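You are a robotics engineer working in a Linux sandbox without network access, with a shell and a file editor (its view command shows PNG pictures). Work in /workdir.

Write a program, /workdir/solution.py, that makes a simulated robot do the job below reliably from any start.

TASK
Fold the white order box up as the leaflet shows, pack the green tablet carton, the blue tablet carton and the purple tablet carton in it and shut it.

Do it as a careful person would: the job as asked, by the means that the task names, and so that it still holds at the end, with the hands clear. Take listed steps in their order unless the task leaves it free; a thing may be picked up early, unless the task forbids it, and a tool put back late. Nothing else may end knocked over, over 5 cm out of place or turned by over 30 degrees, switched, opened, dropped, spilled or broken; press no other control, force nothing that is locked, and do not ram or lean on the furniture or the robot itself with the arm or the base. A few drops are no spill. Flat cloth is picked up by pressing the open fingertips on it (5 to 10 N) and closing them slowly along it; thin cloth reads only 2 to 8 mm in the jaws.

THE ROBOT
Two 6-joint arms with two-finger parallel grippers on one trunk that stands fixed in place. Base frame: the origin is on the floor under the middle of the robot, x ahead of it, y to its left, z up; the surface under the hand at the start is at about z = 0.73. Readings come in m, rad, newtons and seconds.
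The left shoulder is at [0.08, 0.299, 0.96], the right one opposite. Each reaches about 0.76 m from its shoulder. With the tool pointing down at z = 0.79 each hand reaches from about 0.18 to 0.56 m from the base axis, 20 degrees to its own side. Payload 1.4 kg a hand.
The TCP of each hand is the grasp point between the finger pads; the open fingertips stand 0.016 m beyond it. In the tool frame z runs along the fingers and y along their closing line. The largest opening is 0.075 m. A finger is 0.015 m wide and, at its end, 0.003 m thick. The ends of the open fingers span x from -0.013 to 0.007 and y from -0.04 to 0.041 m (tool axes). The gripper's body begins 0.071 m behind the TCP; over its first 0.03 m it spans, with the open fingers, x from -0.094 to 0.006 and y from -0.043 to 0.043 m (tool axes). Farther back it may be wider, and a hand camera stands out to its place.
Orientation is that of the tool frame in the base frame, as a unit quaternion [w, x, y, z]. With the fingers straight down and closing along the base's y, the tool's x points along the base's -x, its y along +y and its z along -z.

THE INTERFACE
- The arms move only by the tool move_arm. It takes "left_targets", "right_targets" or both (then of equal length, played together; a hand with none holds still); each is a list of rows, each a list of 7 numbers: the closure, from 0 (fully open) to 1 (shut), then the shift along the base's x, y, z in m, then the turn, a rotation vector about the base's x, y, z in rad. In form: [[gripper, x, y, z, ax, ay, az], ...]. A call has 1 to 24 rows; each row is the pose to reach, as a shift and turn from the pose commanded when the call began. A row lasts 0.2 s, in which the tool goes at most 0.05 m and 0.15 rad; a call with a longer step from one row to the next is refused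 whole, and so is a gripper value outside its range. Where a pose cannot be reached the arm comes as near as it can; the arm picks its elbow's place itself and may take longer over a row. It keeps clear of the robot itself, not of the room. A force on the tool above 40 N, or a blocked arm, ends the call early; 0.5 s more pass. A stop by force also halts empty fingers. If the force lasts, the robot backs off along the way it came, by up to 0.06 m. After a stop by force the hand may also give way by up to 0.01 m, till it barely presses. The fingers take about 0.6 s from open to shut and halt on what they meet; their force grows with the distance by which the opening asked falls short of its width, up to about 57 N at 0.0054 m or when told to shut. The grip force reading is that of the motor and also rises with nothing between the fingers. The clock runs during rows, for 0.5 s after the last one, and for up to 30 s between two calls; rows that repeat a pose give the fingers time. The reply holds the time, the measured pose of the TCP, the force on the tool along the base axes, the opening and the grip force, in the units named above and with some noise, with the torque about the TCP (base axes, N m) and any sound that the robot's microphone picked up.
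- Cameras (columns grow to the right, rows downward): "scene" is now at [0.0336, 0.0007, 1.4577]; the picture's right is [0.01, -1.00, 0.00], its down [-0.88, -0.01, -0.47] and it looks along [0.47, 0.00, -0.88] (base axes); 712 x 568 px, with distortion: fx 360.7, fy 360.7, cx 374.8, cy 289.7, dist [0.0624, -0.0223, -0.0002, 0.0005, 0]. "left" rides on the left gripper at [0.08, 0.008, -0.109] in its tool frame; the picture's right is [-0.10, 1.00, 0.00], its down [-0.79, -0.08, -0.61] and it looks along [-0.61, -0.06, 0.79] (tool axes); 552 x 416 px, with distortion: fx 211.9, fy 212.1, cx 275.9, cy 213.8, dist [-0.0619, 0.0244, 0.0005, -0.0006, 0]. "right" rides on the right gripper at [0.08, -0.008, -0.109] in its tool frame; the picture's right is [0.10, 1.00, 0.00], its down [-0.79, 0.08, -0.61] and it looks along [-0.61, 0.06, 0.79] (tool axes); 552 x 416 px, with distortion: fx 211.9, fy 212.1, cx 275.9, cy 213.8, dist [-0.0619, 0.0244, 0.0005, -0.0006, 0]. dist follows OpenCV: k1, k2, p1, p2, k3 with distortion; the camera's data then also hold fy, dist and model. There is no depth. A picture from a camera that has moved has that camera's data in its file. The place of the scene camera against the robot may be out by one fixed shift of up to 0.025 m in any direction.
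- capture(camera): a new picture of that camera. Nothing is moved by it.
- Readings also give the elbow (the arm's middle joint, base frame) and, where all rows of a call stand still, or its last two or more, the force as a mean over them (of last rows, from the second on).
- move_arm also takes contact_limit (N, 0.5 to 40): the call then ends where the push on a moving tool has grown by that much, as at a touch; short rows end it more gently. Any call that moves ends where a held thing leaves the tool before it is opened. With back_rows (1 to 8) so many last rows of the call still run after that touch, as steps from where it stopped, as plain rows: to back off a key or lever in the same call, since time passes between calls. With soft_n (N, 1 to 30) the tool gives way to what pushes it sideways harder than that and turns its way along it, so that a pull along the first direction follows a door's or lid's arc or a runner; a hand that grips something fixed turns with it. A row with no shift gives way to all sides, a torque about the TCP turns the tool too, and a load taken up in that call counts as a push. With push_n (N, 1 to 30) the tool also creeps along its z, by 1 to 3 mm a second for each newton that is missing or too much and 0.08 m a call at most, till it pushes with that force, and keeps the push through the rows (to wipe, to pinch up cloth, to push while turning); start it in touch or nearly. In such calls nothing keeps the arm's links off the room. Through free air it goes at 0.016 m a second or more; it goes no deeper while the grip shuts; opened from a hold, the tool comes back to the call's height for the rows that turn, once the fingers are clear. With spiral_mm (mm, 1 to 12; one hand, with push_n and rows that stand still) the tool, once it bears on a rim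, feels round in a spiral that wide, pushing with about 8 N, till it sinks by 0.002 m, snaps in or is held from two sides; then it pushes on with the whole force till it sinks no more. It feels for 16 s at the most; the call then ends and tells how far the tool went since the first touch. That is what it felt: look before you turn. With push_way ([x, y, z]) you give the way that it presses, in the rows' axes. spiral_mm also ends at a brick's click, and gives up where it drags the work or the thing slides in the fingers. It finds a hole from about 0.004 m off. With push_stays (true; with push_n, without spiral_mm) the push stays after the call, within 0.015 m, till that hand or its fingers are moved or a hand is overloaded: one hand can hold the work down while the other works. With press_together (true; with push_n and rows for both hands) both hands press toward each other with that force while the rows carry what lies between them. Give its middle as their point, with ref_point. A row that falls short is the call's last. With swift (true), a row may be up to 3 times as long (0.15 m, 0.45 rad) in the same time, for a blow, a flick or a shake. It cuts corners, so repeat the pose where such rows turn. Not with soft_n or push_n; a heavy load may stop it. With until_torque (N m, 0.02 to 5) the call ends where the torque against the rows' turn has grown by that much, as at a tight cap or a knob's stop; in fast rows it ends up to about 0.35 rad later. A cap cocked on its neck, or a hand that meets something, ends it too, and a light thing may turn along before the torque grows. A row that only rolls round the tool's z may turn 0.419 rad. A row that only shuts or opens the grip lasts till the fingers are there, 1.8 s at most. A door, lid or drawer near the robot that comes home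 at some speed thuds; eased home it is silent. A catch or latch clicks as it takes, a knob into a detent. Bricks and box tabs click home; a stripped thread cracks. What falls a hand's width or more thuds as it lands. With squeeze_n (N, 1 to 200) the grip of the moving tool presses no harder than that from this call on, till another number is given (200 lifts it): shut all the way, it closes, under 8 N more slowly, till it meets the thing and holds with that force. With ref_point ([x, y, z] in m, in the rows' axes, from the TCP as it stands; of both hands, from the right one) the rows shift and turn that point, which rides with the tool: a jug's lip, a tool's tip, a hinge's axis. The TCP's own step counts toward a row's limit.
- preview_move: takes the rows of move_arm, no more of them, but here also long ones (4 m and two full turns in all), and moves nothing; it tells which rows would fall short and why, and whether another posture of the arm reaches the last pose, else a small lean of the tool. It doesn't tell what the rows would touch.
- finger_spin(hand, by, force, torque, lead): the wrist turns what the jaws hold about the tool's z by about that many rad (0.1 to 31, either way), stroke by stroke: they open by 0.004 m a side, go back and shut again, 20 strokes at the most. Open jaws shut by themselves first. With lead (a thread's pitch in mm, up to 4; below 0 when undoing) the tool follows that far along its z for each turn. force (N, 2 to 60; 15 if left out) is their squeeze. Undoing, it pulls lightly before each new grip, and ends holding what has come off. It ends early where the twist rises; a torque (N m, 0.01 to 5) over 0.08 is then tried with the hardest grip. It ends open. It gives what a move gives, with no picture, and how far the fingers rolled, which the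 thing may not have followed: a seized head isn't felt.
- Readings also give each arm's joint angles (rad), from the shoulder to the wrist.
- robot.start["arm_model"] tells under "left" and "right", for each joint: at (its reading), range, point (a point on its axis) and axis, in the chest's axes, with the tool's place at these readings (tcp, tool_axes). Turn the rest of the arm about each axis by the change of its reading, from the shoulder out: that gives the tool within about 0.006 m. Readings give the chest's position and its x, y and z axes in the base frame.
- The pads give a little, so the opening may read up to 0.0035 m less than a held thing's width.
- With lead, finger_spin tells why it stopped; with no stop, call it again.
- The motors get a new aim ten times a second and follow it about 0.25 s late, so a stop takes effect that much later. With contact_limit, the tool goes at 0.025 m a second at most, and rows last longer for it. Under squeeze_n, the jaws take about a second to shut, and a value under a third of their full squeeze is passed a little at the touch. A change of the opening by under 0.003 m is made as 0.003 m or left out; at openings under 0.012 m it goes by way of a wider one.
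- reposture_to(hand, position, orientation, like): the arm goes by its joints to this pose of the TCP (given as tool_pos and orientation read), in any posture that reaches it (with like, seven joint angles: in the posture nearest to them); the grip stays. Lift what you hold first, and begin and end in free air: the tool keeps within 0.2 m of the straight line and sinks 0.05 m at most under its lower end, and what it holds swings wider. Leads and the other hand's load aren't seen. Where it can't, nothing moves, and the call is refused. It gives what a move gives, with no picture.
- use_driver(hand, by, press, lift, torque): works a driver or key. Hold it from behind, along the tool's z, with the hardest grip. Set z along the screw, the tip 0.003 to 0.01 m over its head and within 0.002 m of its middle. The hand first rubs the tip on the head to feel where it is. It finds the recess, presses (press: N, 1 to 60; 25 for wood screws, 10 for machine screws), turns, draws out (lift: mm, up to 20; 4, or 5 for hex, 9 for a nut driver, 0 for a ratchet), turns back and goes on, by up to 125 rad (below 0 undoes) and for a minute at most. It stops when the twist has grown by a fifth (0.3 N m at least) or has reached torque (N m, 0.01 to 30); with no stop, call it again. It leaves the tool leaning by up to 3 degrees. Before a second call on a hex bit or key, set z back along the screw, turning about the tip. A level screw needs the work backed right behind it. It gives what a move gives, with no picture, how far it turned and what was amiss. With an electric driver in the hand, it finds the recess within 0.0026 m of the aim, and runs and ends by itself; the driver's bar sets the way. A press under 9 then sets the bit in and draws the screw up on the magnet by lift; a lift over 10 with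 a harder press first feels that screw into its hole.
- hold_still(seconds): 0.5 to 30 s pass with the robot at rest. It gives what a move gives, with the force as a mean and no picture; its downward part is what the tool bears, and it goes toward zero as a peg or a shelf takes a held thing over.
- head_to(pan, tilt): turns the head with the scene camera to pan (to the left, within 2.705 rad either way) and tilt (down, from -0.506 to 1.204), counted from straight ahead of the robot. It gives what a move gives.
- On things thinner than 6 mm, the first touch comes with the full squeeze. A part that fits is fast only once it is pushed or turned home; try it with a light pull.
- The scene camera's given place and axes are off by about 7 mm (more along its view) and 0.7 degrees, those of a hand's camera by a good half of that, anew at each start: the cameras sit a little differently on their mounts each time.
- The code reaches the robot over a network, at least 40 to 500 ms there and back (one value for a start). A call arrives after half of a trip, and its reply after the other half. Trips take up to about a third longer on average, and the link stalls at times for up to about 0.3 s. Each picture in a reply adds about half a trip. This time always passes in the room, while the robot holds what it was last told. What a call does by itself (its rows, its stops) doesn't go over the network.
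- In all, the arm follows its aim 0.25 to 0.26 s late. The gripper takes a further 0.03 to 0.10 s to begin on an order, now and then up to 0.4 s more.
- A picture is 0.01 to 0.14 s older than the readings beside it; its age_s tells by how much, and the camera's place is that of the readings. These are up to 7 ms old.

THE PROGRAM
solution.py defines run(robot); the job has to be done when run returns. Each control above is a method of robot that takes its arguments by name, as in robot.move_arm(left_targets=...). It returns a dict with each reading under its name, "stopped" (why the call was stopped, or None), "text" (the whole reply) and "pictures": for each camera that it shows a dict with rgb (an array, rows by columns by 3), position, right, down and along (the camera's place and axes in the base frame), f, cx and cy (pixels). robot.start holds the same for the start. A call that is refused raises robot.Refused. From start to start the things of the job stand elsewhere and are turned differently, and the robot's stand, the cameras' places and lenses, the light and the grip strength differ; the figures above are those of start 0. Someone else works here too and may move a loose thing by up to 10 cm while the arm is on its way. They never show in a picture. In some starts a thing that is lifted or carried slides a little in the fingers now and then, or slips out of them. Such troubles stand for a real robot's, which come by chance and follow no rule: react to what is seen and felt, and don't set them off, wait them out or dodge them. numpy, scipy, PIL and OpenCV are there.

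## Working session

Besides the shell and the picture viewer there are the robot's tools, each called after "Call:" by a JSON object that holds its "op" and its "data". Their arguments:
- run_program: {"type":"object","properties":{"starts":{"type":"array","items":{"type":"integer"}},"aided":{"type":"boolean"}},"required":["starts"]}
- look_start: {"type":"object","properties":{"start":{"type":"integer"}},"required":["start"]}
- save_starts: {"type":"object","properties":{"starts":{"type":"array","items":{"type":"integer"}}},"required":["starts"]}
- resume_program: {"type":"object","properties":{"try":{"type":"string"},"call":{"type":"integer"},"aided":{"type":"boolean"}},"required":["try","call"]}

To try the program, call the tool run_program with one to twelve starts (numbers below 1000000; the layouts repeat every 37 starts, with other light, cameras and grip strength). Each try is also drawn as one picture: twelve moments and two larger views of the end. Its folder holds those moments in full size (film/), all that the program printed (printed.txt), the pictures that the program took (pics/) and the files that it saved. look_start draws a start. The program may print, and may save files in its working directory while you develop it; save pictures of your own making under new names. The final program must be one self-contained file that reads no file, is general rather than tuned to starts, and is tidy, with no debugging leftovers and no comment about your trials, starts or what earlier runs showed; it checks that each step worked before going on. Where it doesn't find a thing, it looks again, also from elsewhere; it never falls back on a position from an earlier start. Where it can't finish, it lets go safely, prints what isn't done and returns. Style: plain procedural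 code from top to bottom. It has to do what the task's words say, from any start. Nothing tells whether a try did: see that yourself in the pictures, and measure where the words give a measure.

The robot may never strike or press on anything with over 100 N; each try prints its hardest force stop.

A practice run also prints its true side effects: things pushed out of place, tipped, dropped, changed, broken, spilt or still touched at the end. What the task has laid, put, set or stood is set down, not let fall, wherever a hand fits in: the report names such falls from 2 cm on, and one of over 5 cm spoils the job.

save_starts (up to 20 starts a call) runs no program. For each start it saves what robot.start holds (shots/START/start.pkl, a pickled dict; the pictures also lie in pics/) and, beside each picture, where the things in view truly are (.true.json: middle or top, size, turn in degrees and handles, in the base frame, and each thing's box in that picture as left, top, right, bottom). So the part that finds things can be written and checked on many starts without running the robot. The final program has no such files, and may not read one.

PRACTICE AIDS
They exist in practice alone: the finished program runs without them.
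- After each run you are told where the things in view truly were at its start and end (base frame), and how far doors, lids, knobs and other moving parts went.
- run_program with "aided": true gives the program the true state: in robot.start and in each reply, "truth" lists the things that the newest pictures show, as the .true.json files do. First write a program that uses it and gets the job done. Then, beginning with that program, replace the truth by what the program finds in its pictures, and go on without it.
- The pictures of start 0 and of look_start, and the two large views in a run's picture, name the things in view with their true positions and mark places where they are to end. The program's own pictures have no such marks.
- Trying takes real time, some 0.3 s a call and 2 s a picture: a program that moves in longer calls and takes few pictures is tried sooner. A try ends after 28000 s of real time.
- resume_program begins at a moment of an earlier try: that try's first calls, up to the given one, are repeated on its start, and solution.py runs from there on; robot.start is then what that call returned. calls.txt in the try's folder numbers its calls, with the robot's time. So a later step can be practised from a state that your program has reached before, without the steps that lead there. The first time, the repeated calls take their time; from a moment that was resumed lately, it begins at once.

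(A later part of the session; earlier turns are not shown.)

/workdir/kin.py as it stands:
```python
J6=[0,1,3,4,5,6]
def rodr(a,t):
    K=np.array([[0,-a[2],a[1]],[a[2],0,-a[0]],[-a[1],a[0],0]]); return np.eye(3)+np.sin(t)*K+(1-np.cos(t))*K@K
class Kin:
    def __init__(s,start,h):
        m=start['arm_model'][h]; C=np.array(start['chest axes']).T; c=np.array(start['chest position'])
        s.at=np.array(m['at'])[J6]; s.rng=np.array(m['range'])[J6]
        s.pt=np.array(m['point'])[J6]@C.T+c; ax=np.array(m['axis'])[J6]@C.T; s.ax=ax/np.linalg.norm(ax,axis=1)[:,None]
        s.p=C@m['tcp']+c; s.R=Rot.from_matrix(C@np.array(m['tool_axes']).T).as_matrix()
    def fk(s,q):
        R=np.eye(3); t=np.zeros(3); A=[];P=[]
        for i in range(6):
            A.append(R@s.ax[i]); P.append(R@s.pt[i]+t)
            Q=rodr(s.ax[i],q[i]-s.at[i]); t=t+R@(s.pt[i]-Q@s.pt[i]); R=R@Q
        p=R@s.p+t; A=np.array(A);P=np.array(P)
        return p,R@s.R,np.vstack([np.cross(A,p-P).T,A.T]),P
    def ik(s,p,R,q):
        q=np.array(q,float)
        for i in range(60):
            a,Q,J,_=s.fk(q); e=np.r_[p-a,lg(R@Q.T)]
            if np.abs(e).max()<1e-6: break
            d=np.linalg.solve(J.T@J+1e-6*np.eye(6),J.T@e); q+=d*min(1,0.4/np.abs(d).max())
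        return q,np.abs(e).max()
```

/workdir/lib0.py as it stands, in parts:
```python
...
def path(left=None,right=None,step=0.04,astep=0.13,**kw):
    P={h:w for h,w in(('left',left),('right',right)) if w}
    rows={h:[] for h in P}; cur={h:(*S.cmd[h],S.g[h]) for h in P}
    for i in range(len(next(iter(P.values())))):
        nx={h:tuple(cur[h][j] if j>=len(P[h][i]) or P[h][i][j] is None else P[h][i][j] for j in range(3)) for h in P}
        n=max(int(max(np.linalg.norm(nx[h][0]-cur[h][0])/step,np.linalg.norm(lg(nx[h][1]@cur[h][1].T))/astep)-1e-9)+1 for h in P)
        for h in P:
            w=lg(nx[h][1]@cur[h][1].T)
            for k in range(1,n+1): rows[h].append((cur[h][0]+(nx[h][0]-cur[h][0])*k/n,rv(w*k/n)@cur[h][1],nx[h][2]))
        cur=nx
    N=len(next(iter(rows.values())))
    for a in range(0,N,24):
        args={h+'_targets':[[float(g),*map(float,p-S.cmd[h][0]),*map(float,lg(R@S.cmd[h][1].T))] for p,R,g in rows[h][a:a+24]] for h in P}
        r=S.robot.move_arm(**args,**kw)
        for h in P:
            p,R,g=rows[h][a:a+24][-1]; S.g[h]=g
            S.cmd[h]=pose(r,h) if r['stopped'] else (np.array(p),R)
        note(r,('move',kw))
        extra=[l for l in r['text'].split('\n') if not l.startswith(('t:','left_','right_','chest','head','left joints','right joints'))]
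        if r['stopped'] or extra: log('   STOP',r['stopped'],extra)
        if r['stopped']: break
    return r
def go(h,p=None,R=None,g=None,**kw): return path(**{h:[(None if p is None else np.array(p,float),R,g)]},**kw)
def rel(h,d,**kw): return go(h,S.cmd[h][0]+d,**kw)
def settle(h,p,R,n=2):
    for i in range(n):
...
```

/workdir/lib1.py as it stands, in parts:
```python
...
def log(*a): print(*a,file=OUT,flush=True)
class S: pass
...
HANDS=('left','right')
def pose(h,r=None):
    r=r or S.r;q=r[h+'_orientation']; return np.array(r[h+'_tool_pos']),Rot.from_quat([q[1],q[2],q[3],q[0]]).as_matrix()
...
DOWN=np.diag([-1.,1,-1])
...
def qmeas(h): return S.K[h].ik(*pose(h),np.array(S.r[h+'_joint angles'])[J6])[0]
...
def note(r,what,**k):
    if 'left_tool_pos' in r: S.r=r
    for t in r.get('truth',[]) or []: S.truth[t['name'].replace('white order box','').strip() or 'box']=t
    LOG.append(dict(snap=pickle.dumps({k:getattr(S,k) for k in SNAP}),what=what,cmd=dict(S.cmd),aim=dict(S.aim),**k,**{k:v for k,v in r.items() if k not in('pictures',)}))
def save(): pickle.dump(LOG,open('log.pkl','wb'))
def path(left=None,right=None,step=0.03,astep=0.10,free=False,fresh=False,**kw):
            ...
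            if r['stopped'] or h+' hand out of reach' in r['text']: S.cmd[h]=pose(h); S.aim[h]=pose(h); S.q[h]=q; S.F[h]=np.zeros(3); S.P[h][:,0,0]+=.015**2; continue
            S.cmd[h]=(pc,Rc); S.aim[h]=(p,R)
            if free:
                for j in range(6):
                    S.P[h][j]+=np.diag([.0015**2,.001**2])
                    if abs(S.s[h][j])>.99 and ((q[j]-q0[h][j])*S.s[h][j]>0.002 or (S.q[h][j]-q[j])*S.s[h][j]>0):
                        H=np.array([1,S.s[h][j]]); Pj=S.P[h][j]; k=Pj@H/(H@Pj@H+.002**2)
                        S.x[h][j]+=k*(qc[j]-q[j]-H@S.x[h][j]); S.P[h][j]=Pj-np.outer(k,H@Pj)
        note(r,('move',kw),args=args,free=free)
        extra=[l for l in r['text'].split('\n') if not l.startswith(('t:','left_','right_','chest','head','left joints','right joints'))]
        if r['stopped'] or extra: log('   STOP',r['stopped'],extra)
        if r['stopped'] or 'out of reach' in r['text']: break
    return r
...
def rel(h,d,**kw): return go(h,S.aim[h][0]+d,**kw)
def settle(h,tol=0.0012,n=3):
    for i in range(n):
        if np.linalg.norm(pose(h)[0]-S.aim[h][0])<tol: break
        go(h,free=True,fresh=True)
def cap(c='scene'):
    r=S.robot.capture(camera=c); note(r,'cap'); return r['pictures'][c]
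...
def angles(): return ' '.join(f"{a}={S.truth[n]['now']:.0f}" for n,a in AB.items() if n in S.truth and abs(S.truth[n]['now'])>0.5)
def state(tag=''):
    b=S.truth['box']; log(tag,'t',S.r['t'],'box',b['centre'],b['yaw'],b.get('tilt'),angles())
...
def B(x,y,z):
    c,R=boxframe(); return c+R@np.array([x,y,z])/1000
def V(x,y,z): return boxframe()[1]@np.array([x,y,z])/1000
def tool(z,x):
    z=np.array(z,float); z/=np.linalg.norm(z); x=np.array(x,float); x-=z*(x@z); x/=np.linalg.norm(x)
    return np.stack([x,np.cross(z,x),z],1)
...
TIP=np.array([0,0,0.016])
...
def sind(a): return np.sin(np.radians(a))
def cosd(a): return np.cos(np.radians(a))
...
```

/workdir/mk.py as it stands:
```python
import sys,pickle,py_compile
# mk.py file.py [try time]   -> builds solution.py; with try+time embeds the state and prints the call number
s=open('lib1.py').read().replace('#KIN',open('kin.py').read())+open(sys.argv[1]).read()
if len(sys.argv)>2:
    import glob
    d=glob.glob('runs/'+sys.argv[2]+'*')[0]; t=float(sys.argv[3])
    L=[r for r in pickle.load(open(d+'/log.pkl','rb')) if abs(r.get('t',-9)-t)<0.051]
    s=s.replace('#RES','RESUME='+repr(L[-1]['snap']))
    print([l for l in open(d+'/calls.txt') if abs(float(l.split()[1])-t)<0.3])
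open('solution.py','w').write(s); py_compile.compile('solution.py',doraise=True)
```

View /workdir/start0/pics/000_scene.png

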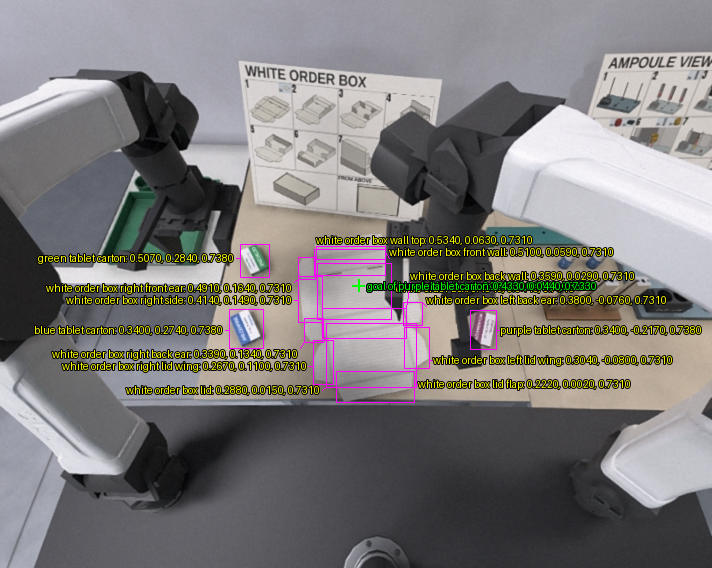

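```bash
cd /workdir; ls runs pics; ls runs/013*; cat runs/013*/log.txt | cut -c1-200; cat shots/6/pics/*scene*.true.json | head -c 5000
```

```text
pics:
ov.png

runs:
003_start7
004_start7
005_start7
006_start7
007_start7
008_start7
009_start7
010_start7
011_start7
012_start7
013_start25
013_start4
013_start6
runs/013_start25:
calls.txt
film
film.png
log.pkl
log.txt
pics
printed.txt
solution.py

runs/013_start4:
calls.txt
film
film.png
log.pkl
log.txt
pics
printed.txt
solution.py

runs/013_start6:
calls.txt
film
film.png
log.pkl
log.txt
pics
printed.txt
solution.py
 t 2.3 box [0.345, 0.02, 0.731] -93.0 0 
hold t 12.7 box [0.345, 0.02, 0.731] -93.0 0 
== right side 4 edge 13 6
   STOP None ['right hand out of reach, approached as far as the arm can: row 1 (row 1: joint 6 at its end (1 is at the shoulder); short by 0.024 m and 0.017 rad)']
   STOP None ['right hand out of reach, approached as far as the arm can: row 1 (row 1: joint 6 at its end (1 is at the shoulder); short by 0.008 m and 0.017 rad)']
down 18.4 [137.7   0.5  25. ] F [1. 1. 0.]  [0.345, 0.02] -93.0
UNREACH right [ 0.3382 -0.116   0.7575] [0.44 0.5  2.22 0.4  1.51 2.07] 1.2409273497659967e-08
 t 2.0 box [0.359, 0.01, 0.731] -93.0 0 
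hold t 12.1 box [0.359, 0.01, 0.731] -93.0 0 
== right side 12 pad 13 6
down 15.2 [133.4   0.7  -0.6] F [-1.  1.  6.]  [0.359, 0.01] -93.0
in 17.5 [124.8  -0.1   0.4] F [16. -2.  8.]  [0.359, 0.01] -93.0
up 18.5 [125.1   0.3   1.6] F [11.  1. -2.] Rs=1 [0.359, 0.01] -93.0
up 19.5 [124.8   0.4   7.3] F [13.  0. -2.] Rs=9 [0.359, 0.011] -93.0
up 20.6 [124.4   0.6  12.4] F [11. -0. -2.] Rs=16 [0.359, 0.011] -93.0
up 21.8 [70.4 15.8 37.6] F [-0. -0. -1.] Rs=1 [0.359, 0.011] -93.0
rest 22.8 [137.3   1.5  31.9] F [-1.  2. -1.] Rs=1 [0.359, 0.011] -93.0
hold t 39.1 box [0.359, 0.011, 0.731] -93.0 0 Rs=1
== left side 22 pad 13 6
down 44.8 [-133.     1.4   -0.3] F [-1.  0.  5.] Rs=1 [0.359, 0.011] -93.0
in 46.9 [-122.2    4.     0.6] F [-14.  -2.   6.] Rs=1 [0.359, 0.01] -93.0
up 47.9 [-122.     4.5    5.4] F [-12.  -1.  -2.] Rs=1 Ls=6 [0.359, 0.01] -93.0
up 48.9 [-121.     4.6   10.2] F [-13.  -1.  -2.] Rs=1 Ls=12 [0.359, 0.01] -93.0
up 50.1 [-74.7  10.2  32.6] F [ 1. -0. -1.] Rs=1 Ls=2 [0.359, 0.01] -93.0
up 51.2 [-74.7   9.6  35.8] F [-0. -1. -1.] Rs=1 Ls=2 [0.359, 0.01] -93.0
rest 52.2 [-138.7   -2.    28.2] F [-0.  2. -1.] Rs=1 Ls=2 [0.359, 0.01] -93.0
 t 2.3 box [0.363, 0.019, 0.731] -96.0 0 
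hold t 16.2 box [0.364, 0.018, 0.731] -96.0 0 
== right side 3 shut 13 6
down 22.9 [136.2  -2.4  -0.4] F [-0. -0.  7.]  [0.364, 0.018] -96.0
in 26.1 [114.3  -1.2   1.1] F [13. -1.  6.]  [0.364, 0.019] -95.0
   STOP stopped in row 3 (left hand): the force on the tool passed its limit at 40 N (the readings are from after the stop); the commanded pose is now the measured one ['stops so far: 1, the hardest a
up 28.5 [120.3  -1.    3.4] F [-0.  1. -0.] Rs=1 Lbe=1 [0.366, 0.028] -95.0
   STOP None ['stops so far: 1, the hardest at 40 N']
up 30.3 [49.9 12.5 25.8] F [ 1.  0. -0.] Rs=1 Lbe=1 [0.367, 0.033] -96.0
   STOP None ['stops so far: 1, the hardest at 40 N']
up 32.1 [45.1 15.8 37.5] F [ 0.  0. -2.] Rs=1 Lbe=1 [0.367, 0.033] -96.0
   STOP None ['stops so far: 1, the hardest at 40 N']
up 33.8 [62.7  8.6 34.8] F [ 1. -0. -2.] Rs=1 Lbe=1 [0.367, 0.033] -96.0
   STOP None ['stops so far: 1, the hardest at 40 N']
rest 35.1 [136.5   3.1  27.5] F [-1.  2. -2.] Rs=1 Lbe=1 [0.367, 0.033] -96.0
   STOP None ['stops so far: 1, the hardest at 40 N']
   STOP None ['stops so far: 1, the hardest at 40 N']
   STOP None ['stops so far: 1, the hardest at 40 N']
   STOP None ['stops so far: 1, the hardest at 40 N']
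   STOP None ['stops so far: 1, the hardest at 40 N']
{"time_s": 0.0, "things": [{"name": "white order box", "centre": [0.363, 0.019, 0.731], "size": [0.173, 0.113, 0.003], "yaw": -96.0, "tilt": 0, "foot_top_z": [0.73, 0.733], "box": [346, 275, 427, 331]}, {"name": "green tablet carton", "centre": [0.338, 0.226, 0.738], "size": [0.072, 0.04, 0.017], "yaw": 70.0, "tilt": 0, "foot_top_z": [0.73, 0.747], "box": [283, 285, 318, 314]}, {"name": "white order box inside", "top": [0.364, 0.019, 0.733], "size": [0.146, 0.076], "yaw": -96.0}, {"name": "blue tablet carton", "centre": [0.451, 0.222, 0.738], "size": [0.072, 0.04, 0.017], "yaw": -106.0, "tilt": 0, "foot_top_z": [0.73, 0.747], "box": [296, 248, 329, 272]}, {"name": "purple tablet carton", "centre": [0.403, -0.184, 0.738], "size": [0.072, 0.04, 0.017], "yaw": 39.0, "tilt": 0, "foot_top_z": [0.73, 0.747], "box": [457, 279, 488, 313]}, {"name": "white order box right side", "centre": [0.352, -0.088, 0.731], "moves": "turns", "axis": [-1.0, 0.1, 0.0], "pivot": [0.354, -0.067, 0.731], "now": 0.0, "shut_open": [90.0, 0.0], "box": [419, 290, 443, 334]}, {"name": "white order box right front ear", "centre": [0.274, -0.08, 0.731], "handles": [[0.255, -0.074, 0.731]], "moves": "turns", "axis": [0.1, 1.0, 0.0], "pivot": [0.299, -0.083, 0.731], "now": -0.0, "shut_open": [90.0, 0.0], "box": [417, 330, 437, 355]}, {"name": "white order box right back ear", "centre": [0.429, -0.095, 0.731], "handles": [[0.446, -0.093, 0.731]], "moves": "turns", "axis": [-0.1, -1.0, 0.0], "pivot": [0.405, -0.094, 0.731], "now": 0.0, "shut_open": [90.0, 0.0], "box": [428, 273, 443, 293]}, {"name": "white order box front wall", "centre": [0.286, 0.026, 0.731], "moves": "turns", "axis": [0.1, 1.0, 0.0], "pivot": [0.306, 0.024, 0.731], "now": -0.0, "shut_open":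 [90.0, 0.0], "box": [341, 315, 419, 349]}, {"name": "white order box left front ear", "centre": [0.295, 0.133, 0.731], "handles": [[0.274, 0.126, 0.731]], "moves": "turns", "axis": [0.1, 1.0, 0.0], "pivot": [0.32, 0.131, 0.731], "now": -0.0, "shut_open": [90.0, 0.0], "box": [327, 310, 345, 335]}, {"name": "white order box wall top", "centre": [0.262, 0.029, 0.731], "moves": "turns", "axis": [0.1, 1.0, 0.0], "pivot": [0.266, 0.028, 0.731], "now": -0.0, "shut_open": [90.0, 0.0], "box": [342, 332, 414, 351]}, {"name": "white order box inner wall", "centre": [0.239, 0.031, 0.731], "handles": [[0.227, 0.032, 0.731]], "moves": "turns", "axis": [0.1, 1.0, 0.0], "pivot": [0.259, 0.029, 0.731], "now": 0.0, "shut_open": [90.0, 0.0], "box": [339, 334, 414, 367]}, {"name": "white order box left side", "centre": [0.373, 0.125, 0.731], "moves": "turns", "axis": [1.0, -0.1, 0.0], "pivot": [0.371, 0.105, 0.731], "now": 0.0, "shut_open": [90.0, 0.0], "box": [331, 272, 358, 314]}, {"name": "white order box back wall", "centre": [0.44, 0.011, 0.731], "moves": "turns", "axis": [-0.1, -1.0, 0.0], "pivot": [0.419, 0.013, 0.731], "now": -0.0, "shut_open": [90.0, 0.0], "box": [358, 261, 430, 288]}, {"name": "white order box right lid wing", "centre": [0.504, -0.092, 0.731], "handles": [[0.513, -0.103, 0.731]], "moves": "turns", "axis": [-1.0, 0.1, 0.0], "pivot": [0.504, -0.077, 0.731], "now": 0.0, "shut_open": [90.0, 0.0], "box": [428, 244, 435, 272]}, {"name": "grooved post", "centre": [0.393, -0.374, 0.794], "size": [0.024, 0.02, 0.112], "yaw": -90.0, "tilt": 0, "foot_top_z": [0.738, 0.85], "box": [551, 282, 592, 314]}]}
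```

```bash
cd /workdir; ls runs/003*/pics runs/0{08,09,10,11,12}*/pics runs/013_start4/pics; cat runs/013_start6/calls.txt | tail -22 | cut -c1-260
```

```text
runs/003_start7/pics:
000_left.json
000_left.png
000_right.json
000_right.png
000_scene.json
000_scene.png
003_scene.json
003_scene.png
005_right.json
005_right.png
007_right.json
007_right.png
010_right.json
010_right.png
012_right.json
012_right.png
014_right.json
014_right.png
016_right.json
016_right.png

runs/008_start7/pics:
000_left.json
000_left.png
000_right.json
000_right.png
000_scene.json
000_scene.png
002_scene.json
002_scene.png
019_right.json
019_right.png
022_right.json
022_right.png
025_right.json
025_right.png

runs/009_start7/pics:
000_left.json
000_left.png
000_right.json
000_right.png
000_scene.json
000_scene.png
002_scene.json
002_scene.png
020_right.json
020_right.png
024_right.json
024_right.png
027_right.json
027_right.png
066_right.json
066_right.png
067_scene.json
067_scene.png
085_right.json
085_right.png
086_scene.json
086_scene.png

runs/010_start7/pics:
000_left.json
000_left.png
000_right.json
000_right.png
000_scene.json
000_scene.png
002_scene.json
002_scene.png
051_right.json
051_right.png
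052_left.json
052_left.png
053_scene.json
053_scene.png

runs/011_start7/pics:
000_left.json
000_left.png
000_right.json
000_right.png
000_scene.json
000_scene.png
005_left.json
005_left.png
007_left.json
007_left.png

runs/012_start7/pics:
000_left.json
000_left.png
000_right.json
000_right.png
000_scene.json
000_scene.png
005_left.json
005_left.png
008_left.json
008_left.png
011_left.json
011_left.png
013_left.json
013_left.png

runs/013_start4/pics:
000_left.json
000_left.png
000_right.json
000_right.png
000_scene.json
000_scene.png
002_scene.json
002_scene.png
018_right.json
018_right.png
051_left.json
051_left.png
7 11.7 s move_arm
8 12.9 s move_arm
9 14.2 s move_arm
10 16.2 s move_arm
11 18.0 s move_arm
12 19.2 s move_arm
13 20.3 s move_arm
14 21.5 s move_arm
15 22.9 s move_arm
16 24.9 s move_arm
17 26.1 s move_arm
18 26.6 s capture
19 28.5 s move_arm
20 30.3 s move_arm
21 32.1 s move_arm
22 33.8 s move_arm
23 35.1 s move_arm
24 36.5 s move_arm
25 38.5 s move_arm
26 40.1 s move_arm
27 42.7 s move_arm
28 44.5 s move_arm
```

```bash
cd /workdir; rm -f pics/ov.png; python3 -c "
from PIL import Image
fs=['runs/003_start7/pics/%03d_right.png'%i for i in (5,7,10,12,14,16)]
W=Image.new('RGB',(552*3,416*2))
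for i,f in enumerate(fs): W.paste(Image.open(f),(552*(i%3),416*(i//3)))
W.save('pics/ov.png')"
```

```text
(no output)
```

View /workdir/pics/ov.png

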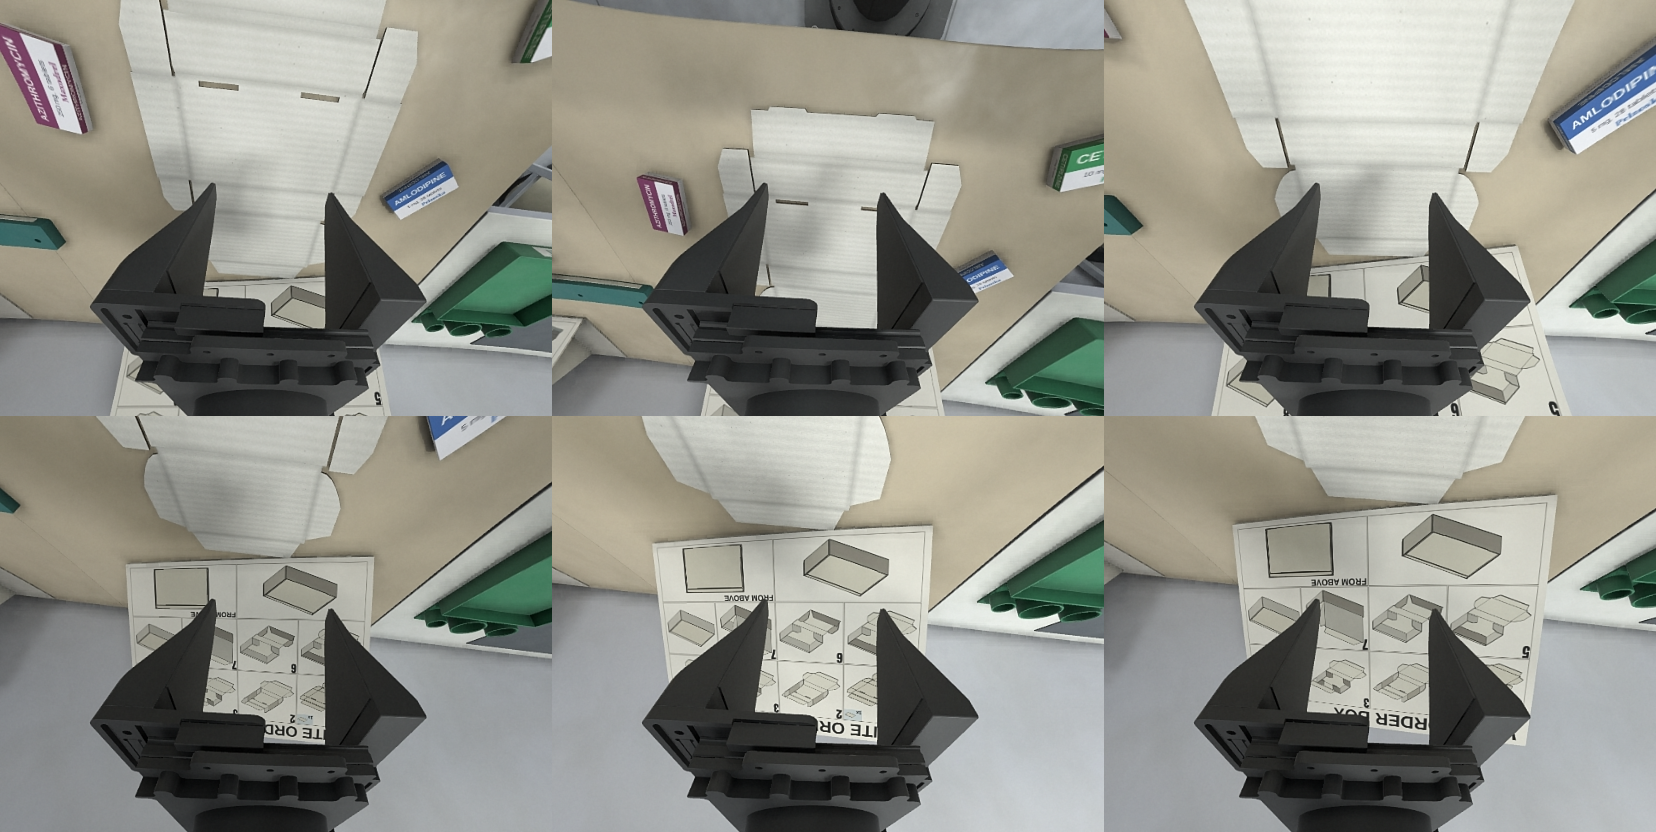

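```bash
cd /workdir; python3 - <<'E'
s=open('lib1.py').read()
s=s.replace("""        note(r,('move',kw),args=args,free=free)
        extra=[l for l in r['text'].split('\\n') if not l.startswith(('t:',""","""        if r['stopped']:
            for h in HANDS: S.cmd[h]=pose(h); S.aim[h]=pose(h); S.q[h]=qmeas(h); S.F[h]=np.zeros(3)
        note(r,('move',kw),args=args,free=free)
        extra=[l for l in r['text'].split('\\n') if not l.startswith(('stops so far','t:',""")
open('lib1.py','w').write(s)
E
cat > ops2.py <<'E'
UP=np.array([0,0,1.])
class Pinch:
    # hinge frame: r outward (mm), z up (mm); phi>0: top of tool leans inward
    def __init__(s,h,hinge,out,xdir,name):
        s.h=h; s.o=B(*hinge,0); s.e=V(*out,0)*1000; s.x=V(*xdir,0)*1000; s.name=name
    def R(s,phi): return tool(sind(phi)*s.e-cosd(phi)*UP,s.x)
    def u(s,phi): return cosd(phi)*s.e+sind(phi)*UP
    def row(s,r,z,phi,w,f,side=-1,g=None):
        R=s.R(phi); p=s.o+(r*s.e+z*UP-side*w/2*s.u(phi))/1000-0.016*R[:,2]
        return (p,R,1-w/75 if g is None else g,np.array([0,0,-f]))
    def go(s,*rows,**kw): return path(**{s.h:list(rows)},**kw)
    def read(s,tag=None):
        p,R=pose(s.h); w=S.r[s.h+'_grip_width']*1000; u=R[:,1]*np.sign(R[:,1]@s.e); t=(p+0.016*R[:,2]-s.o)*1000
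        a,b=t-u*w/2,t+u*w/2; phi=np.degrees(np.arctan2(u[2],u@s.e)); F=S.r[s.h+'_contact_force']
        if tag: log(f"{tag} t{S.r['t']:.1f} phi{phi:.1f} w{w:.1f} in({a@s.e:.1f},{a[2]:.1f}) out({b@s.e:.1f},{b[2]:.1f}) G{S.r[s.h+'_grasp_force']:.0f} F({F@s.e:.0f},{F[2]:.0f})",angles(),S.truth['box']['centre'][:2],S.truth['box']['yaw'],S.truth['box']['tilt'])
        return (a@s.e,a[2]),(b@s.e,b[2]),phi,w
E
cat > e6.py <<'E'
def test(h,sg,y,hinge,L,name,sq=10,f=18):
    P=Pinch(h,(sg*hinge,y),(sg,0),(0,-1),name); S.off[h]=TIP; log('==',name,sq,f)
    P.go(P.row(L+6,40,-9,75,0,1),free=True); P.go(P.row(L+6,10,-9,75,0,1),free=True); settle(h)
    P.go(P.row(L+6,0,-9,75,0,1),step=0.005); P.go(P.row(L+6,0,-9,75,f,1)); z0=P.read('down')[1][1]
    for phi in range(-8,8):
        P.go(P.row(L+6,0,phi,75,f,1) if phi<-2 else P.row(L+6-75,3,phi,75,f)); a,b,_,_=P.read('tilt')
        if b[1]>z0+0.5: break
        z0=min(z0,b[1])
    d=L+6-75
    P.go(P.row(d,3,phi-1,69,f,g=1-55/75),squeeze_n=sq); P.go(P.row(d,3,phi-1,69,f,g=1-55/75)); w=P.read('close')[3]; cap(h)
    for k in(3,6,10,15,20,25,30):
        P.go(P.row(d,3,phi+k,w,f,g=1-(w-10)/75),astep=0.04); w=P.read('lift')[3]
    cap(h)
    P.go(P.row(d,3,phi+30,75,f)); P.read('open'); P.go(P.row(d,3,phi,75,f),astep=0.06); P.read('back')
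    w=75
    for k in(3,8,14,20,26,32,38):
        P.go(P.row(d,3,phi+k,w,f,g=1-max(w-12,30)/75),astep=0.04,squeeze_n=8); w=P.read('fold')[3]
    cap(h)
    P.go(P.row(d,3,phi+38,75,f)); P.go(P.row(d,3,phi+10,75,f)); P.read('open'); P.go(P.row(d,3,phi+10,75,0)); P.go(P.row(d,70,phi+10,75,0)); P.read('rest')
def main():
    path(left=[(np.array([0.3,0.3,0.92]),DOWN,0)],right=[(np.array([0.35,-0.3,0.92]),DOWN,0)],free=True); cap(); state()
    test('right',1,0,86.5,41,'right side')
    go('right',[0.35,-0.3,0.92],DOWN,free=True); cap()
    test('left',-1,0,86.5,41,'left side',sq=14,f=22)
    go('left',[0.35,0.3,0.92],DOWN,free=True); cap(); state()
E
cat ops2.py e6.py > x.py; python3 mk.py x.py
```

```text
(no output)
```

Call:
{"op": "run_program", "data": {"starts": [4], "aided": true}}

```text
start 4: the program ran to its end; ended at 89 s after 80 calls; force stops 0; side effects: none; picture: runs/014_start4/film.png
truly, at the start (base frame, m): white order box middle [0.359, 0.01, 0.731], turned -93.0 degrees; green tablet carton middle [0.303, 0.261, 0.738], turned -142.0 degrees; white order box inside top [0.361, 0.01, 0.733], turned -93.0 degrees; blue tablet carton middle [0.516, 0.186, 0.738], turned -15.0 degrees; purple tablet carton middle [0.472, -0.189, 0.738], turned 132.0 degrees; white order box right front ear middle [0.275, -0.093, 0.731], turned to -0.0 degrees (shut 90.0, open 0.0); white order box right side middle [0.354, -0.097, 0.731], turned to 0.0 degrees (shut 90.0, open 0.0); white order box right back ear middle [0.43, -0.1, 0.731], turned to 0.0 degrees (shut 90.0, open 0.0); white order box front wall middle [0.282, 0.014, 0.731], turned to -0.0 degrees (shut 90.0, open 0.0); white order box wall top middle [0.258, 0.015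, 0.731], turned to -0.0 degrees (shut 90.0, open 0.0); white order box inner wall middle [0.234, 0.016, 0.731], turned to 0.0 degrees (shut 90.0, open 0.0); white order box back wall middle [0.436, 0.006, 0.731], turned to -0.0 degrees (shut 90.0, open 0.0); white order box left front ear middle [0.286, 0.121, 0.731], turned to -0.0 degrees (shut 90.0, open 0.0); white order box left side middle [0.364, 0.117, 0.731], turned to 0.0 degrees (shut 90.0, open 0.0); white order box right lid wing middle [0.506, -0.094, 0.731], turned to 0.0 degrees (shut 90.0, open 0.0); white order box lid middle [0.508, 0.003, 0.731], turned to -0.0 degrees (shut 90.0, open 0.0)
truly, at the end (base frame, m): white order box middle [0.365, 0.016, 0.731], turned -92.0 degrees; green tablet carton middle [0.303, 0.261, 0.738], turned -142.0 degrees; white order box inside top [0.367, 0.016, 0.733], turned -92.0 degrees; blue tablet carton middle [0.516, 0.186, 0.738], turned -15.0 degrees; purple tablet carton middle [0.472, -0.189, 0.738], turned 132.0 degrees; grooved post middle [0.393, -0.374, 0.794], turned -90.0 degrees; grooved post middle [0.393, -0.43, 0.794], turned -90.0 degrees; grooved post middle [0.393, -0.486, 0.794], turned -90.0 degrees; peg board middle [0.393, -0.43, 0.744], turned -90.0 degrees; white order box left side middle [0.369, 0.12, 0.742], turned to 30.3 degrees (shut 90.0, open 0.0); battery middle [0.503, -0.423, 0.755], turned -90.0 degrees; white order box left front ear middle [0.29, 0.123, 0.742], turned to 0.3 degrees (shut 90.0, open 0.0); white order box left back ear middle [0.446, 0.117, 0.742], turned to 0.1 degrees (shut 90.0, open 0.0); white order box right side middle [0.36, -0.091, 0.736], turned to 12.2 degrees (shut 90.0, open 0.0); battery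 middle [0.503, -0.485, 0.755], turned -90.0 degrees; white order box right back ear middle [0.437, -0.094, 0.736], turned to 0.1 degrees (shut 90.0, open 0.0)
truly, parts that move: white order box right front ear turns from 90 (shut) to 0 (open) degrees: -0 at the start, -0 to 0.1 on the way, 0.1 at the end; white order box right side turns from 90 (shut) to 0 (open) degrees: 0 at the start, -0.1 to 41.4 on the way, 12.2 at the end; white order box right back ear turns from 90 (shut) to 0 (open) degrees: 0 at the start, 0 to 0.1 on the way, 0.1 at the end; white order box front wall turns from 90 (shut) to 0 (open) degrees: -0 at the start, -0 to 0.5 on the way, 0.4 at the end; white order box wall top turns from 90 (shut) to 0 (open) degrees: -0 at the start, -0 to -0 on the way, -0 at the end; white order box inner wall turns from 90 (shut) to 0 (open) degrees: 0 at the start, 0 to 0 on the way, -0 at the end; white order box back wall turns from 90 (shut) to 0 (open) degrees: -0 at the start, -0 to 0.4 on the way, -0 at the end; white order box left front ear turns from 90 (shut) to 0 (open) degrees: -0 at the start, -0 to 0.3 on the way, 0.3 at the end
```

```bash
cd /workdir; cat $(ls -d runs/* | tail -1)/log.txt | cut -c1-200
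```

```text
 t 2.0 box [0.359, 0.01, 0.731] -93.0 0 
== right side 10 18
down t9.3 phi-8.7 w74.5 in(-26.2,10.4) out(47.4,-0.9) G0 F(-1,20)  [0.359, 0.01] -93.0 0
tilt t10.1 phi-7.9 w74.5 in(-26.9,9.6) out(46.9,-0.7) G0 F(-1,17)  [0.359, 0.01] -93.0 0
tilt t11.0 phi-7.0 w74.5 in(-27.0,8.6) out(46.9,-0.5) G0 F(-1,18)  [0.359, 0.01] -93.0 0
tilt t11.8 phi-6.0 w74.6 in(-27.4,7.4) out(46.8,-0.4) G0 F(-0,17)  [0.359, 0.01] -93.0 0
tilt t12.6 phi-4.9 w74.6 in(-27.5,6.2) out(46.8,-0.2) G0 F(-1,19)  [0.359, 0.01] -93.0 0
close t14.3 phi-3.0 w55.3 in(-9.5,2.5) out(45.7,-0.4) G0 F(1,23)  [0.359, 0.01] -93.0 0
lift t15.5 phi0.7 w48.4 in(-4.5,0.3) out(43.9,0.9) G10 F(7,20) Rs=1 [0.359, 0.01] -93.0 0
lift t16.5 phi4.2 w48.3 in(-4.7,1.2) out(43.5,4.7) G9 F(7,19) Rs=6 [0.359, 0.01] -93.0 0
lift t17.6 phi8.1 w48.0 in(-5.5,2.3) out(42.0,9.0) G9 F(7,19) Rs=11 [0.359, 0.01] -93.0 0
lift t18.7 phi13.2 w47.7 in(-5.7,3.5) out(40.7,14.4) G6 F(7,19) Rs=17 [0.359, 0.01] -93.0 0
lift t20.4 phi18.2 w45.4 in(-5.2,4.5) out(38.0,18.7) G9 F(5,19) Rs=22 [0.359, 0.011] -93.0 0
lift t21.6 phi23.1 w44.9 in(-5.9,5.7) out(35.4,23.3) G7 F(7,19) Rs=28 [0.359, 0.011] -93.0 0
lift t23.3 phi28.2 w41.9 in(-4.3,6.7) out(32.7,26.5) G7 F(6,18) Rs=32 [0.359, 0.012] -93.0 0
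open t24.6 phi28.9 w73.6 in(-4.3,6.6) out(60.2,42.1) G0 F(3,17) Rs=11 [0.359, 0.013] -93.0 0
back t27.0 phi0.1 w74.8 in(-3.5,0.5) out(71.3,0.7) G0 F(2,18) Rs=11 [0.359, 0.013] -93.0 0
fold t28.0 phi1.2 w63.3 in(-1.0,0.2) out(62.3,1.5) G0 F(8,20) Rs=11 [0.358, 0.011] -93.0 0
fold t29.1 phi6.3 w52.6 in(-1.3,1.7) out(51.0,7.5) G0 F(6,18) Rs=11 [0.358, 0.011] -93.0 0
fold t30.3 phi12.2 w39.8 in(-0.3,3.4) out(38.6,11.8) G5 F(6,20) Rs=16 [0.358, 0.013] -93.0 0
fold t31.5 phi19.1 w37.2 in(-0.3,5.5) out(34.8,17.7) G9 F(6,19) Rs=24 [0.359, 0.015] -93.0 0
fold t32.6 phi25.3 w37.2 in(-1.3,6.9) out(32.3,22.8) G10 F(7,20) Rs=30 [0.359, 0.015] -93.0 0
fold t33.9 phi30.9 w37.2 in(-2.4,7.6) out(29.5,26.7) G9 F(8,18) Rs=35 [0.358, 0.015] -93.0 0
fold t35.1 phi36.6 w37.1 in(-3.6,9.0) out(26.2,31.1) G9 F(6,19) Rs=41 [0.359, 0.015] -93.0 0
open t37.6 phi9.8 w74.3 in(-0.7,2.6) out(72.5,15.3) G0 F(5,17) Rs=11 [0.359, 0.016] -93.0 0
rest t40.3 phi3.8 w75.0 in(-29.1,73.6) out(45.8,78.5) G0 F(-0,-1) Rs=12 [0.364, 0.028] -93.0 0
== left side 14 22
down t50.7 phi-8.4 w74.3 in(-23.0,9.1) out(50.5,-1.7) G0 F(-2,26) Rs=12 [0.364, 0.028] -93.0 0
tilt t51.5 phi-6.1 w74.5 in(-24.2,6.1) out(49.8,-1.8) G0 F(-2,23) Rs=12 [0.364, 0.028] -93.0 0
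tilt t52.3 phi-5.1 w74.5 in(-24.2,5.0) out(50.0,-1.5) G0 F(-2,24) Rs=12 [0.364, 0.028] -93.0 0
tilt t53.0 phi-4.6 w74.5 in(-24.2,4.3) out(50.0,-1.6) G0 F(-2,24) Rs=12 [0.364, 0.028] -93.0 0
tilt t53.8 phi-3.3 w74.5 in(-24.6,2.5) out(49.8,-1.8) G0 F(-3,24) Rs=12 [0.364, 0.028] -93.0 0
tilt t54.6 phi-2.3 w74.6 in(-24.6,1.4) out(49.9,-1.6) G0 F(-2,24) Rs=12 [0.364, 0.028] -93.0 0
tilt t55.3 phi-1.3 w74.6 in(-24.8,0.2) out(49.7,-1.4) G0 F(-2,24) Rs=12 [0.364, 0.028] -93.0 0
tilt t56.1 phi-1.2 w74.6 in(-25.4,0.3) out(49.2,-1.3) G0 F(2,24) Rs=12 [0.364, 0.028] -93.0 0
close t58.1 phi-1.3 w67.9 in(-21.0,-0.7) out(46.9,-2.3) G9 F(1,27) Rs=12 [0.364, 0.032] -93.0 0
lift t59.2 phi-0.3 w67.8 in(-22.7,0.1) out(45.1,-0.3) G8 F(5,24) Rs=12 Ls=2 [0.364, 0.032] -93.0 0
lift t60.1 phi3.0 w67.3 in(-23.0,0.3) out(44.2,3.9) G14 F(6,24) Rs=12 Ls=8 [0.364, 0.032] -93.0 0
lift t61.1 phi6.5 w67.1 in(-23.0,0.7) out(43.6,8.3) G12 F(6,24) Rs=12 Ls=14 [0.364, 0.032] -93.0 0
lift t62.8 phi12.2 w65.9 in(-23.2,1.5) out(41.2,15.5) G14 F(5,24) Rs=12 Ls=24 [0.364, 0.032] -93.0 0
lift t64.5 phi17.4 w64.0 in(-23.6,2.1) out(37.5,21.2) G12 F(3,24) Rs=12 Ls=33 [0.364, 0.032] -93.0 0
lift t66.2 phi22.4 w60.8 in(-22.0,2.3) out(34.2,25.5) G9 F(4,24) Rs=12 Ls=41 [0.364, 0.032] -93.0 0
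lift t67.4 phi28.0 w56.0 in(-18.8,3.1) out(30.6,29.4) G7 F(4,24) Rs=12 Ls=48 [0.364, 0.032] -93.0 0
open t68.8 phi29.5 w73.6 in(-16.8,3.4) out(47.3,39.7) G0 F(2,20) Rs=12 Ls=19 [0.364, 0.032] -93.0 0
back t71.1 phi-0.7 w74.6 in(-14.8,0.6) out(59.8,-0.4) G0 F(4,20) Rs=12 Ls=19 [0.364, 0.032] -93.0 0
fold t72.1 phi0.5 w62.2 in(-14.9,0.2) out(47.3,0.8) G0 F(5,23) Rs=12 Ls=19 [0.364, 0.032] -93.0 0
fold t73.3 phi6.4 w56.7 in(-15.0,1.0) out(41.3,7.3) G5 F(6,23) Rs=12 Ls=28 [0.364, 0.032] -93.0 0
fold t74.4 phi13.0 w53.5 in(-14.5,1.8) out(37.6,13.9) G4 F(4,25) Rs=12 Ls=39 [0.364, 0.032] -93.0 0
fold t76.1 phi19.9 w47.7 in(-10.2,2.6) out(34.6,18.8) G8 F(3,23) Rs=12 Ls=47 [0.364, 0.032] -93.0 0
fold t77.8 phi26.5 w44.1 in(-9.0,3.0) out(30.4,22.7) G8 F(6,23) Rs=12 Ls=54 [0.364, 0.031] -93.0 0
fold t79.5 phi32.8 w40.6 in(-7.4,3.5) out(26.7,25.5) G7 F(5,23) Rs=12 Ls=59 [0.364, 0.029] -93.0 0
fold t81.2 phi39.5 w37.2 in(-5.8,4.3) out(22.9,28.0) G8 F(5,22) Rs=12 Ls=62 [0.364, 0.027] -93.0 0
open t83.6 phi12.0 w74.1 in(-3.8,1.8) out(68.6,17.3) G0 F(4,21) Rs=12 Ls=30 [0.364, 0.026] -93.0 0
rest t86.6 phi7.5 w75.0 in(-24.9,72.5) out(49.5,82.2) G0 F(0,-1) Rs=12 Ls=30 [0.365, 0.016] -92.0 0
 t 88.6 box [0.365, 0.016, 0.731] -92.0 0 Rs=12 Ls=30
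```

```bash
cd /workdir
cat >> ops2.py <<'E'
    def on(s,th,rho,w,f=0,g=None):
        return s.row(rho*cosd(th),1.5+rho*sind(th),th-90,w,f,0,g)
    def scoop(s,L,th0,th=50,w=30):
        ez=L*sind(th0); er=L*cosd(th0); rc=er-(ez-2)/np.tan(np.radians(th)); depth=(ez-2)/sind(th)
        s.go(s.row(er+10,45,th-90,w,0,1),free=True); s.go(s.row(er+10,4,th-90,w,0,1),free=True); settle(s.h); s.read('low')
        s.go(s.row(rc-3,4,th-90,w,0,1),step=0.006); s.read('under')
        s.go(s.on(th,L-depth,3),step=0.004,squeeze_n=200); s.go(s.on(th,L-depth,3,g=1)); s.read('grip')
        return L-depth
E
cat > e7.py <<'E'
def main():
    cap(); state()
    for h,sg in(('left',-1),('right',1)):
        P=Pinch(h,(sg*86.5,0),(sg,0),(0,-1),''); n=h+' side'
        rho=P.scoop(41,S.truth[n]['now']); cap(h)
        P.go(*[P.on(t,rho,3,2,1) for t in(60,70,80,90)]); P.read('90')
        P.go(P.on(70,rho,3,2,1)); P.read('70')
        for t in((105,115,125,135,145) if sg<0 else (125,)):
            P.go(P.on(70,rho,40)); P.go(P.on(90,rho,50)); P.read('  rest')
            P=Pinch(h,(sg*86.5,0),(sg,0),(0,-1),''); a=S.truth[n]['now']; rho=18
            P.go(P.on(a,rho,40)); P.go(P.on(a,rho,3,g=1)); P.go(*[P.on(b,rho,3,2,1) for b in np.linspace(a,t,6)]); P.read(str(t)); 
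            if sg>0: note(S.robot.hold_still(seconds=10),'still'); P.read('held')
            P.go(*[P.on(b,rho,3,2,1) for b in np.linspace(t,t-35,4)]); P.go(P.on(t-35,rho,40)); P.read('  open')
        for i in range(3): note(S.robot.hold_still(seconds=5),'still'); P.read('wait')
        rel(h,[0,0,.08]); go(h,[0.35,-sg*0.3,0.92],DOWN,free=True); cap(); state()
E
cat ops2.py e7.py > x.py; python3 mk.py x.py 014 88.6; tail -3 runs/014*/calls.txt
```

```text
['79 88.6 s move_arm\n', '80 88.7 s capture\n']
78 86.6 s move_arm
79 88.6 s move_arm
80 88.7 s capture
```

Call:
{"op": "resume_program", "data": {"try": "014_start4", "call": 79, "aided": true}}

```text
start 4: the program crashed; ended at 148 s after 37 calls; force stops 0; side effects: order box left side is still touched; picture: runs/015_start4/film.png
truly, at the start (base frame, m): white order box middle [0.359, 0.01, 0.731], turned -93.0 degrees; green tablet carton middle [0.303, 0.261, 0.738], turned -142.0 degrees; white order box inside top [0.361, 0.01, 0.733], turned -93.0 degrees; blue tablet carton middle [0.516, 0.186, 0.738], turned -15.0 degrees; purple tablet carton middle [0.472, -0.189, 0.738], turned 132.0 degrees; white order box right front ear middle [0.275, -0.093, 0.731], turned to -0.0 degrees (shut 90.0, open 0.0); white order box right side middle [0.354, -0.097, 0.731], turned to 0.0 degrees (shut 90.0, open 0.0); white order box right back ear middle [0.43, -0.1, 0.731], turned to 0.0 degrees (shut 90.0, open 0.0); white order box front wall middle [0.282, 0.014, 0.731], turned to -0.0 degrees (shut 90.0, open 0.0); white order box wall top middle [0.258, 0.015, 0.731], turned to -0.0 degrees (shut 90.0, open 0.0); white order box inner wall middle [0.234, 0.016, 0.731],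 turned to 0.0 degrees (shut 90.0, open 0.0); white order box back wall middle [0.436, 0.006, 0.731], turned to -0.0 degrees (shut 90.0, open 0.0); white order box left front ear middle [0.286, 0.121, 0.731], turned to -0.0 degrees (shut 90.0, open 0.0); white order box left side middle [0.364, 0.117, 0.731], turned to 0.0 degrees (shut 90.0, open 0.0); white order box right lid wing middle [0.506, -0.094, 0.731], turned to 0.0 degrees (shut 90.0, open 0.0); white order box lid middle [0.508, 0.003, 0.731], turned to -0.0 degrees (shut 90.0, open 0.0)
truly, at the end (base frame, m): white order box middle [0.362, -0.007, 0.732], turned -92.0 degrees; green tablet carton middle [0.303, 0.261, 0.738], turned -142.0 degrees; white order box inside top [0.364, -0.007, 0.733], turned -92.0 degrees; blue tablet carton middle [0.516, 0.186, 0.738], turned -15.0 degrees; purple tablet carton middle [0.472, -0.189, 0.738], turned 132.0 degrees; white order box left side middle [0.367, 0.088, 0.75], turned to 64.4 degrees (shut 90.0, open 0.0); white order box left front ear middle [0.288, 0.091, 0.75], turned to 0.3 degrees (shut 90.0, open 0.0); white order box left back ear middle [0.443, 0.085, 0.751], turned to 0.1 degrees (shut 90.0, open 0.0); white order box front wall middle [0.285, -0.004, 0.732], turned to 0.5 degrees (shut 90.0, open 0.0); white order box back wall middle [0.44, -0.011, 0.732], turned to -0.1 degrees (shut 90.0, open 0.0); white order box wall top middle [0.261, -0.003, 0.732], turned to -0.0 degrees (shut 90.0, open 0.0); white order box left lid wing middle [0.518, 0.083, 0.732], turned to 0.1 degrees (shut 90.0, open 0.0); grooved post middle [0.393, -0.374, 0.794], turned -90.0 degrees; white order box inner wall middle [0.238, -0.002, 0.732], turned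 to -0.0 degrees (shut 90.0, open 0.0); white order box lid middle [0.512, -0.014, 0.732], turned to 0.0 degrees (shut 90.0, open 0.0); grooved post middle [0.393, -0.43, 0.794], turned -90.0 degrees
truly, parts that move: white order box right front ear turns from 90 (shut) to 0 (open) degrees: -0 at the start, -0 to 0.1 on the way, 0.1 at the end; white order box right side turns from 90 (shut) to 0 (open) degrees: 0 at the start, -0.1 to 41.4 on the way, 12.5 at the end; white order box right back ear turns from 90 (shut) to 0 (open) degrees: 0 at the start, 0 to 0.1 on the way, 0.1 at the end; white order box front wall turns from 90 (shut) to 0 (open) degrees: -0 at the start, -0 to 0.5 on the way, 0.5 at the end; white order box wall top turns from 90 (shut) to 0 (open) degrees: -0 at the start, -0 to -0 on the way, -0 at the end; white order box inner wall turns from 90 (shut) to 0 (open) degrees: 0 at the start, 0 to 0 on the way, -0 at the end; white order box back wall turns from 90 (shut) to 0 (open) degrees: -0 at the start, -0.1 to 0.6 on the way, -0.1 at the end; white order box left front ear turns from 90 (shut) to 0 (open) degrees: -0 at the start, -0 to 0.3 on the way, 0.3 at the end
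Traceback (most recent call last):
  File "solution.py", line 129, in run
    try: main()
         ~~~~^^
  File "solution.py", line 165, in main
    P.go(P.on(a,rho,40)); P.go(P.on(a,rho,3,g=1)); P.go(*[P.on(b,rho,3,2,1) for b in np.linspace(a,t,6)]); P.read(str(t));
                                                   ~~~~^^^^^^^^^^^^^^^^^^^^^^^^^^^^^^^^^^^^^^^^^^^^^^^^^^
  File "solution.py", line 141, in go
    def go(s,*rows,**kw): return path(**{s.h:list(rows)},**kw)
                                 ~~~~^^^^^^^^^^^^^^^^^^^^^^^^^
  File "solution.py", line 77, in path
    if err>1e-4 or (q<K.rng[:,0]).any() or (q>K.rng[:,1]).any(): log('UNREACH',h,p,q.round(2),err); raise RuntimeError('unreachable')
                                                                                                    ^^^^^^^^^^^^^^^^^^^^^^^^^^^^^^^^^
RuntimeError: unreachable
```

```bash
cd /workdir; cat $(ls -d runs/* | tail -1)/log.txt | cut -c1-200
```

```text
 t 88.6 box [0.365, 0.016, 0.731] -92.0 0 Rs=12 Ls=30
low t94.6 phi-40.0 w30.0 in(22.3,24.4) out(45.3,5.1) G0 F(-1,2) Rs=12 Ls=30 [0.365, 0.016] -92.0 0
under t96.2 phi-40.2 w30.0 in(-6.1,23.3) out(16.8,3.9) G0 F(0,0) Rs=12 Ls=30 [0.365, 0.012] -92.0 0
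   STOP stopped in row 2 (left hand): the held thing left the tool; the commanded pose is now the measured one ['stopped in row 2 (left hand): the held thing left the tool; the commanded pose is now t
grip t98.7 phi-40.8 w2.1 in(6.6,18.6) out(8.1,17.2) G52 F(0,1) Rs=12 Ls=48 [0.364, 0.009] -93.0 1
90 t101.0 phi-2.1 w2.1 in(-7.6,22.3) out(-5.5,22.3) G51 F(1,4) Rs=12 Ls=87 [0.368, 0.007] -93.0 0
70 t102.5 phi-20.3 w2.1 in(3.7,20.7) out(5.7,19.9) G51 F(-1,0) Rs=12 Ls=69 [0.367, 0.012] -93.0 0
  rest t105.1 phi-1.1 w50.1 in(-28.2,21.6) out(21.8,20.6) G0 F(1,1) Rs=12 Ls=42 [0.367, 0.005] -92.0 0
105 t112.4 phi13.2 w2.0 in(-11.4,27.4) out(-9.5,27.9) G50 F(1,4) Rs=12 Ls=102 [0.366, -0.003] -92.0 0
  open t116.3 phi-20.8 w40.0 in(-14.6,30.7) out(22.8,16.4) G0 F(-1,-0) Rs=12 Ls=52 [0.365, -0.001] -92.0 0
  rest t118.4 phi-1.3 w50.0 in(-29.3,23.8) out(20.7,22.7) G0 F(1,1) Rs=12 Ls=52 [0.366, -0.003] -92.0 0
115 t125.5 phi23.2 w2.1 in(-13.3,22.3) out(-11.3,23.1) G51 F(2,3) Rs=12 Ls=112 [0.37, -0.01] -91.0 0
  open t129.4 phi-10.1 w40.0 in(-17.1,24.1) out(22.2,17.0) G0 F(-1,-1) Rs=12 Ls=58 [0.363, -0.005] -93.0 0
  rest t131.7 phi-1.3 w50.1 in(-28.5,24.0) out(21.6,22.9) G0 F(2,1) Rs=12 Ls=58 [0.363, -0.006] -92.0 0
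125 t138.2 phi33.2 w2.1 in(-17.3,21.8) out(-15.6,23.0) G51 F(3,4) Rs=12 Ls=122 [0.371, -0.014] -91.0 0
  open t142.2 phi-0.3 w40.0 in(-21.1,22.9) out(18.9,22.7) G0 F(-0,-0) Rs=12 Ls=66 [0.363, -0.007] -92.0 0
  rest t145.0 phi-1.4 w50.1 in(-29.6,24.2) out(20.5,23.0) G0 F(2,1) Rs=12 Ls=65 [0.363, -0.007] -92.0 0
UNREACH left [0.3653 0.0576 0.7572] [0.79 1.45 0.54 1.68 2.06 0.89] 1.2874641353022298e-09
```

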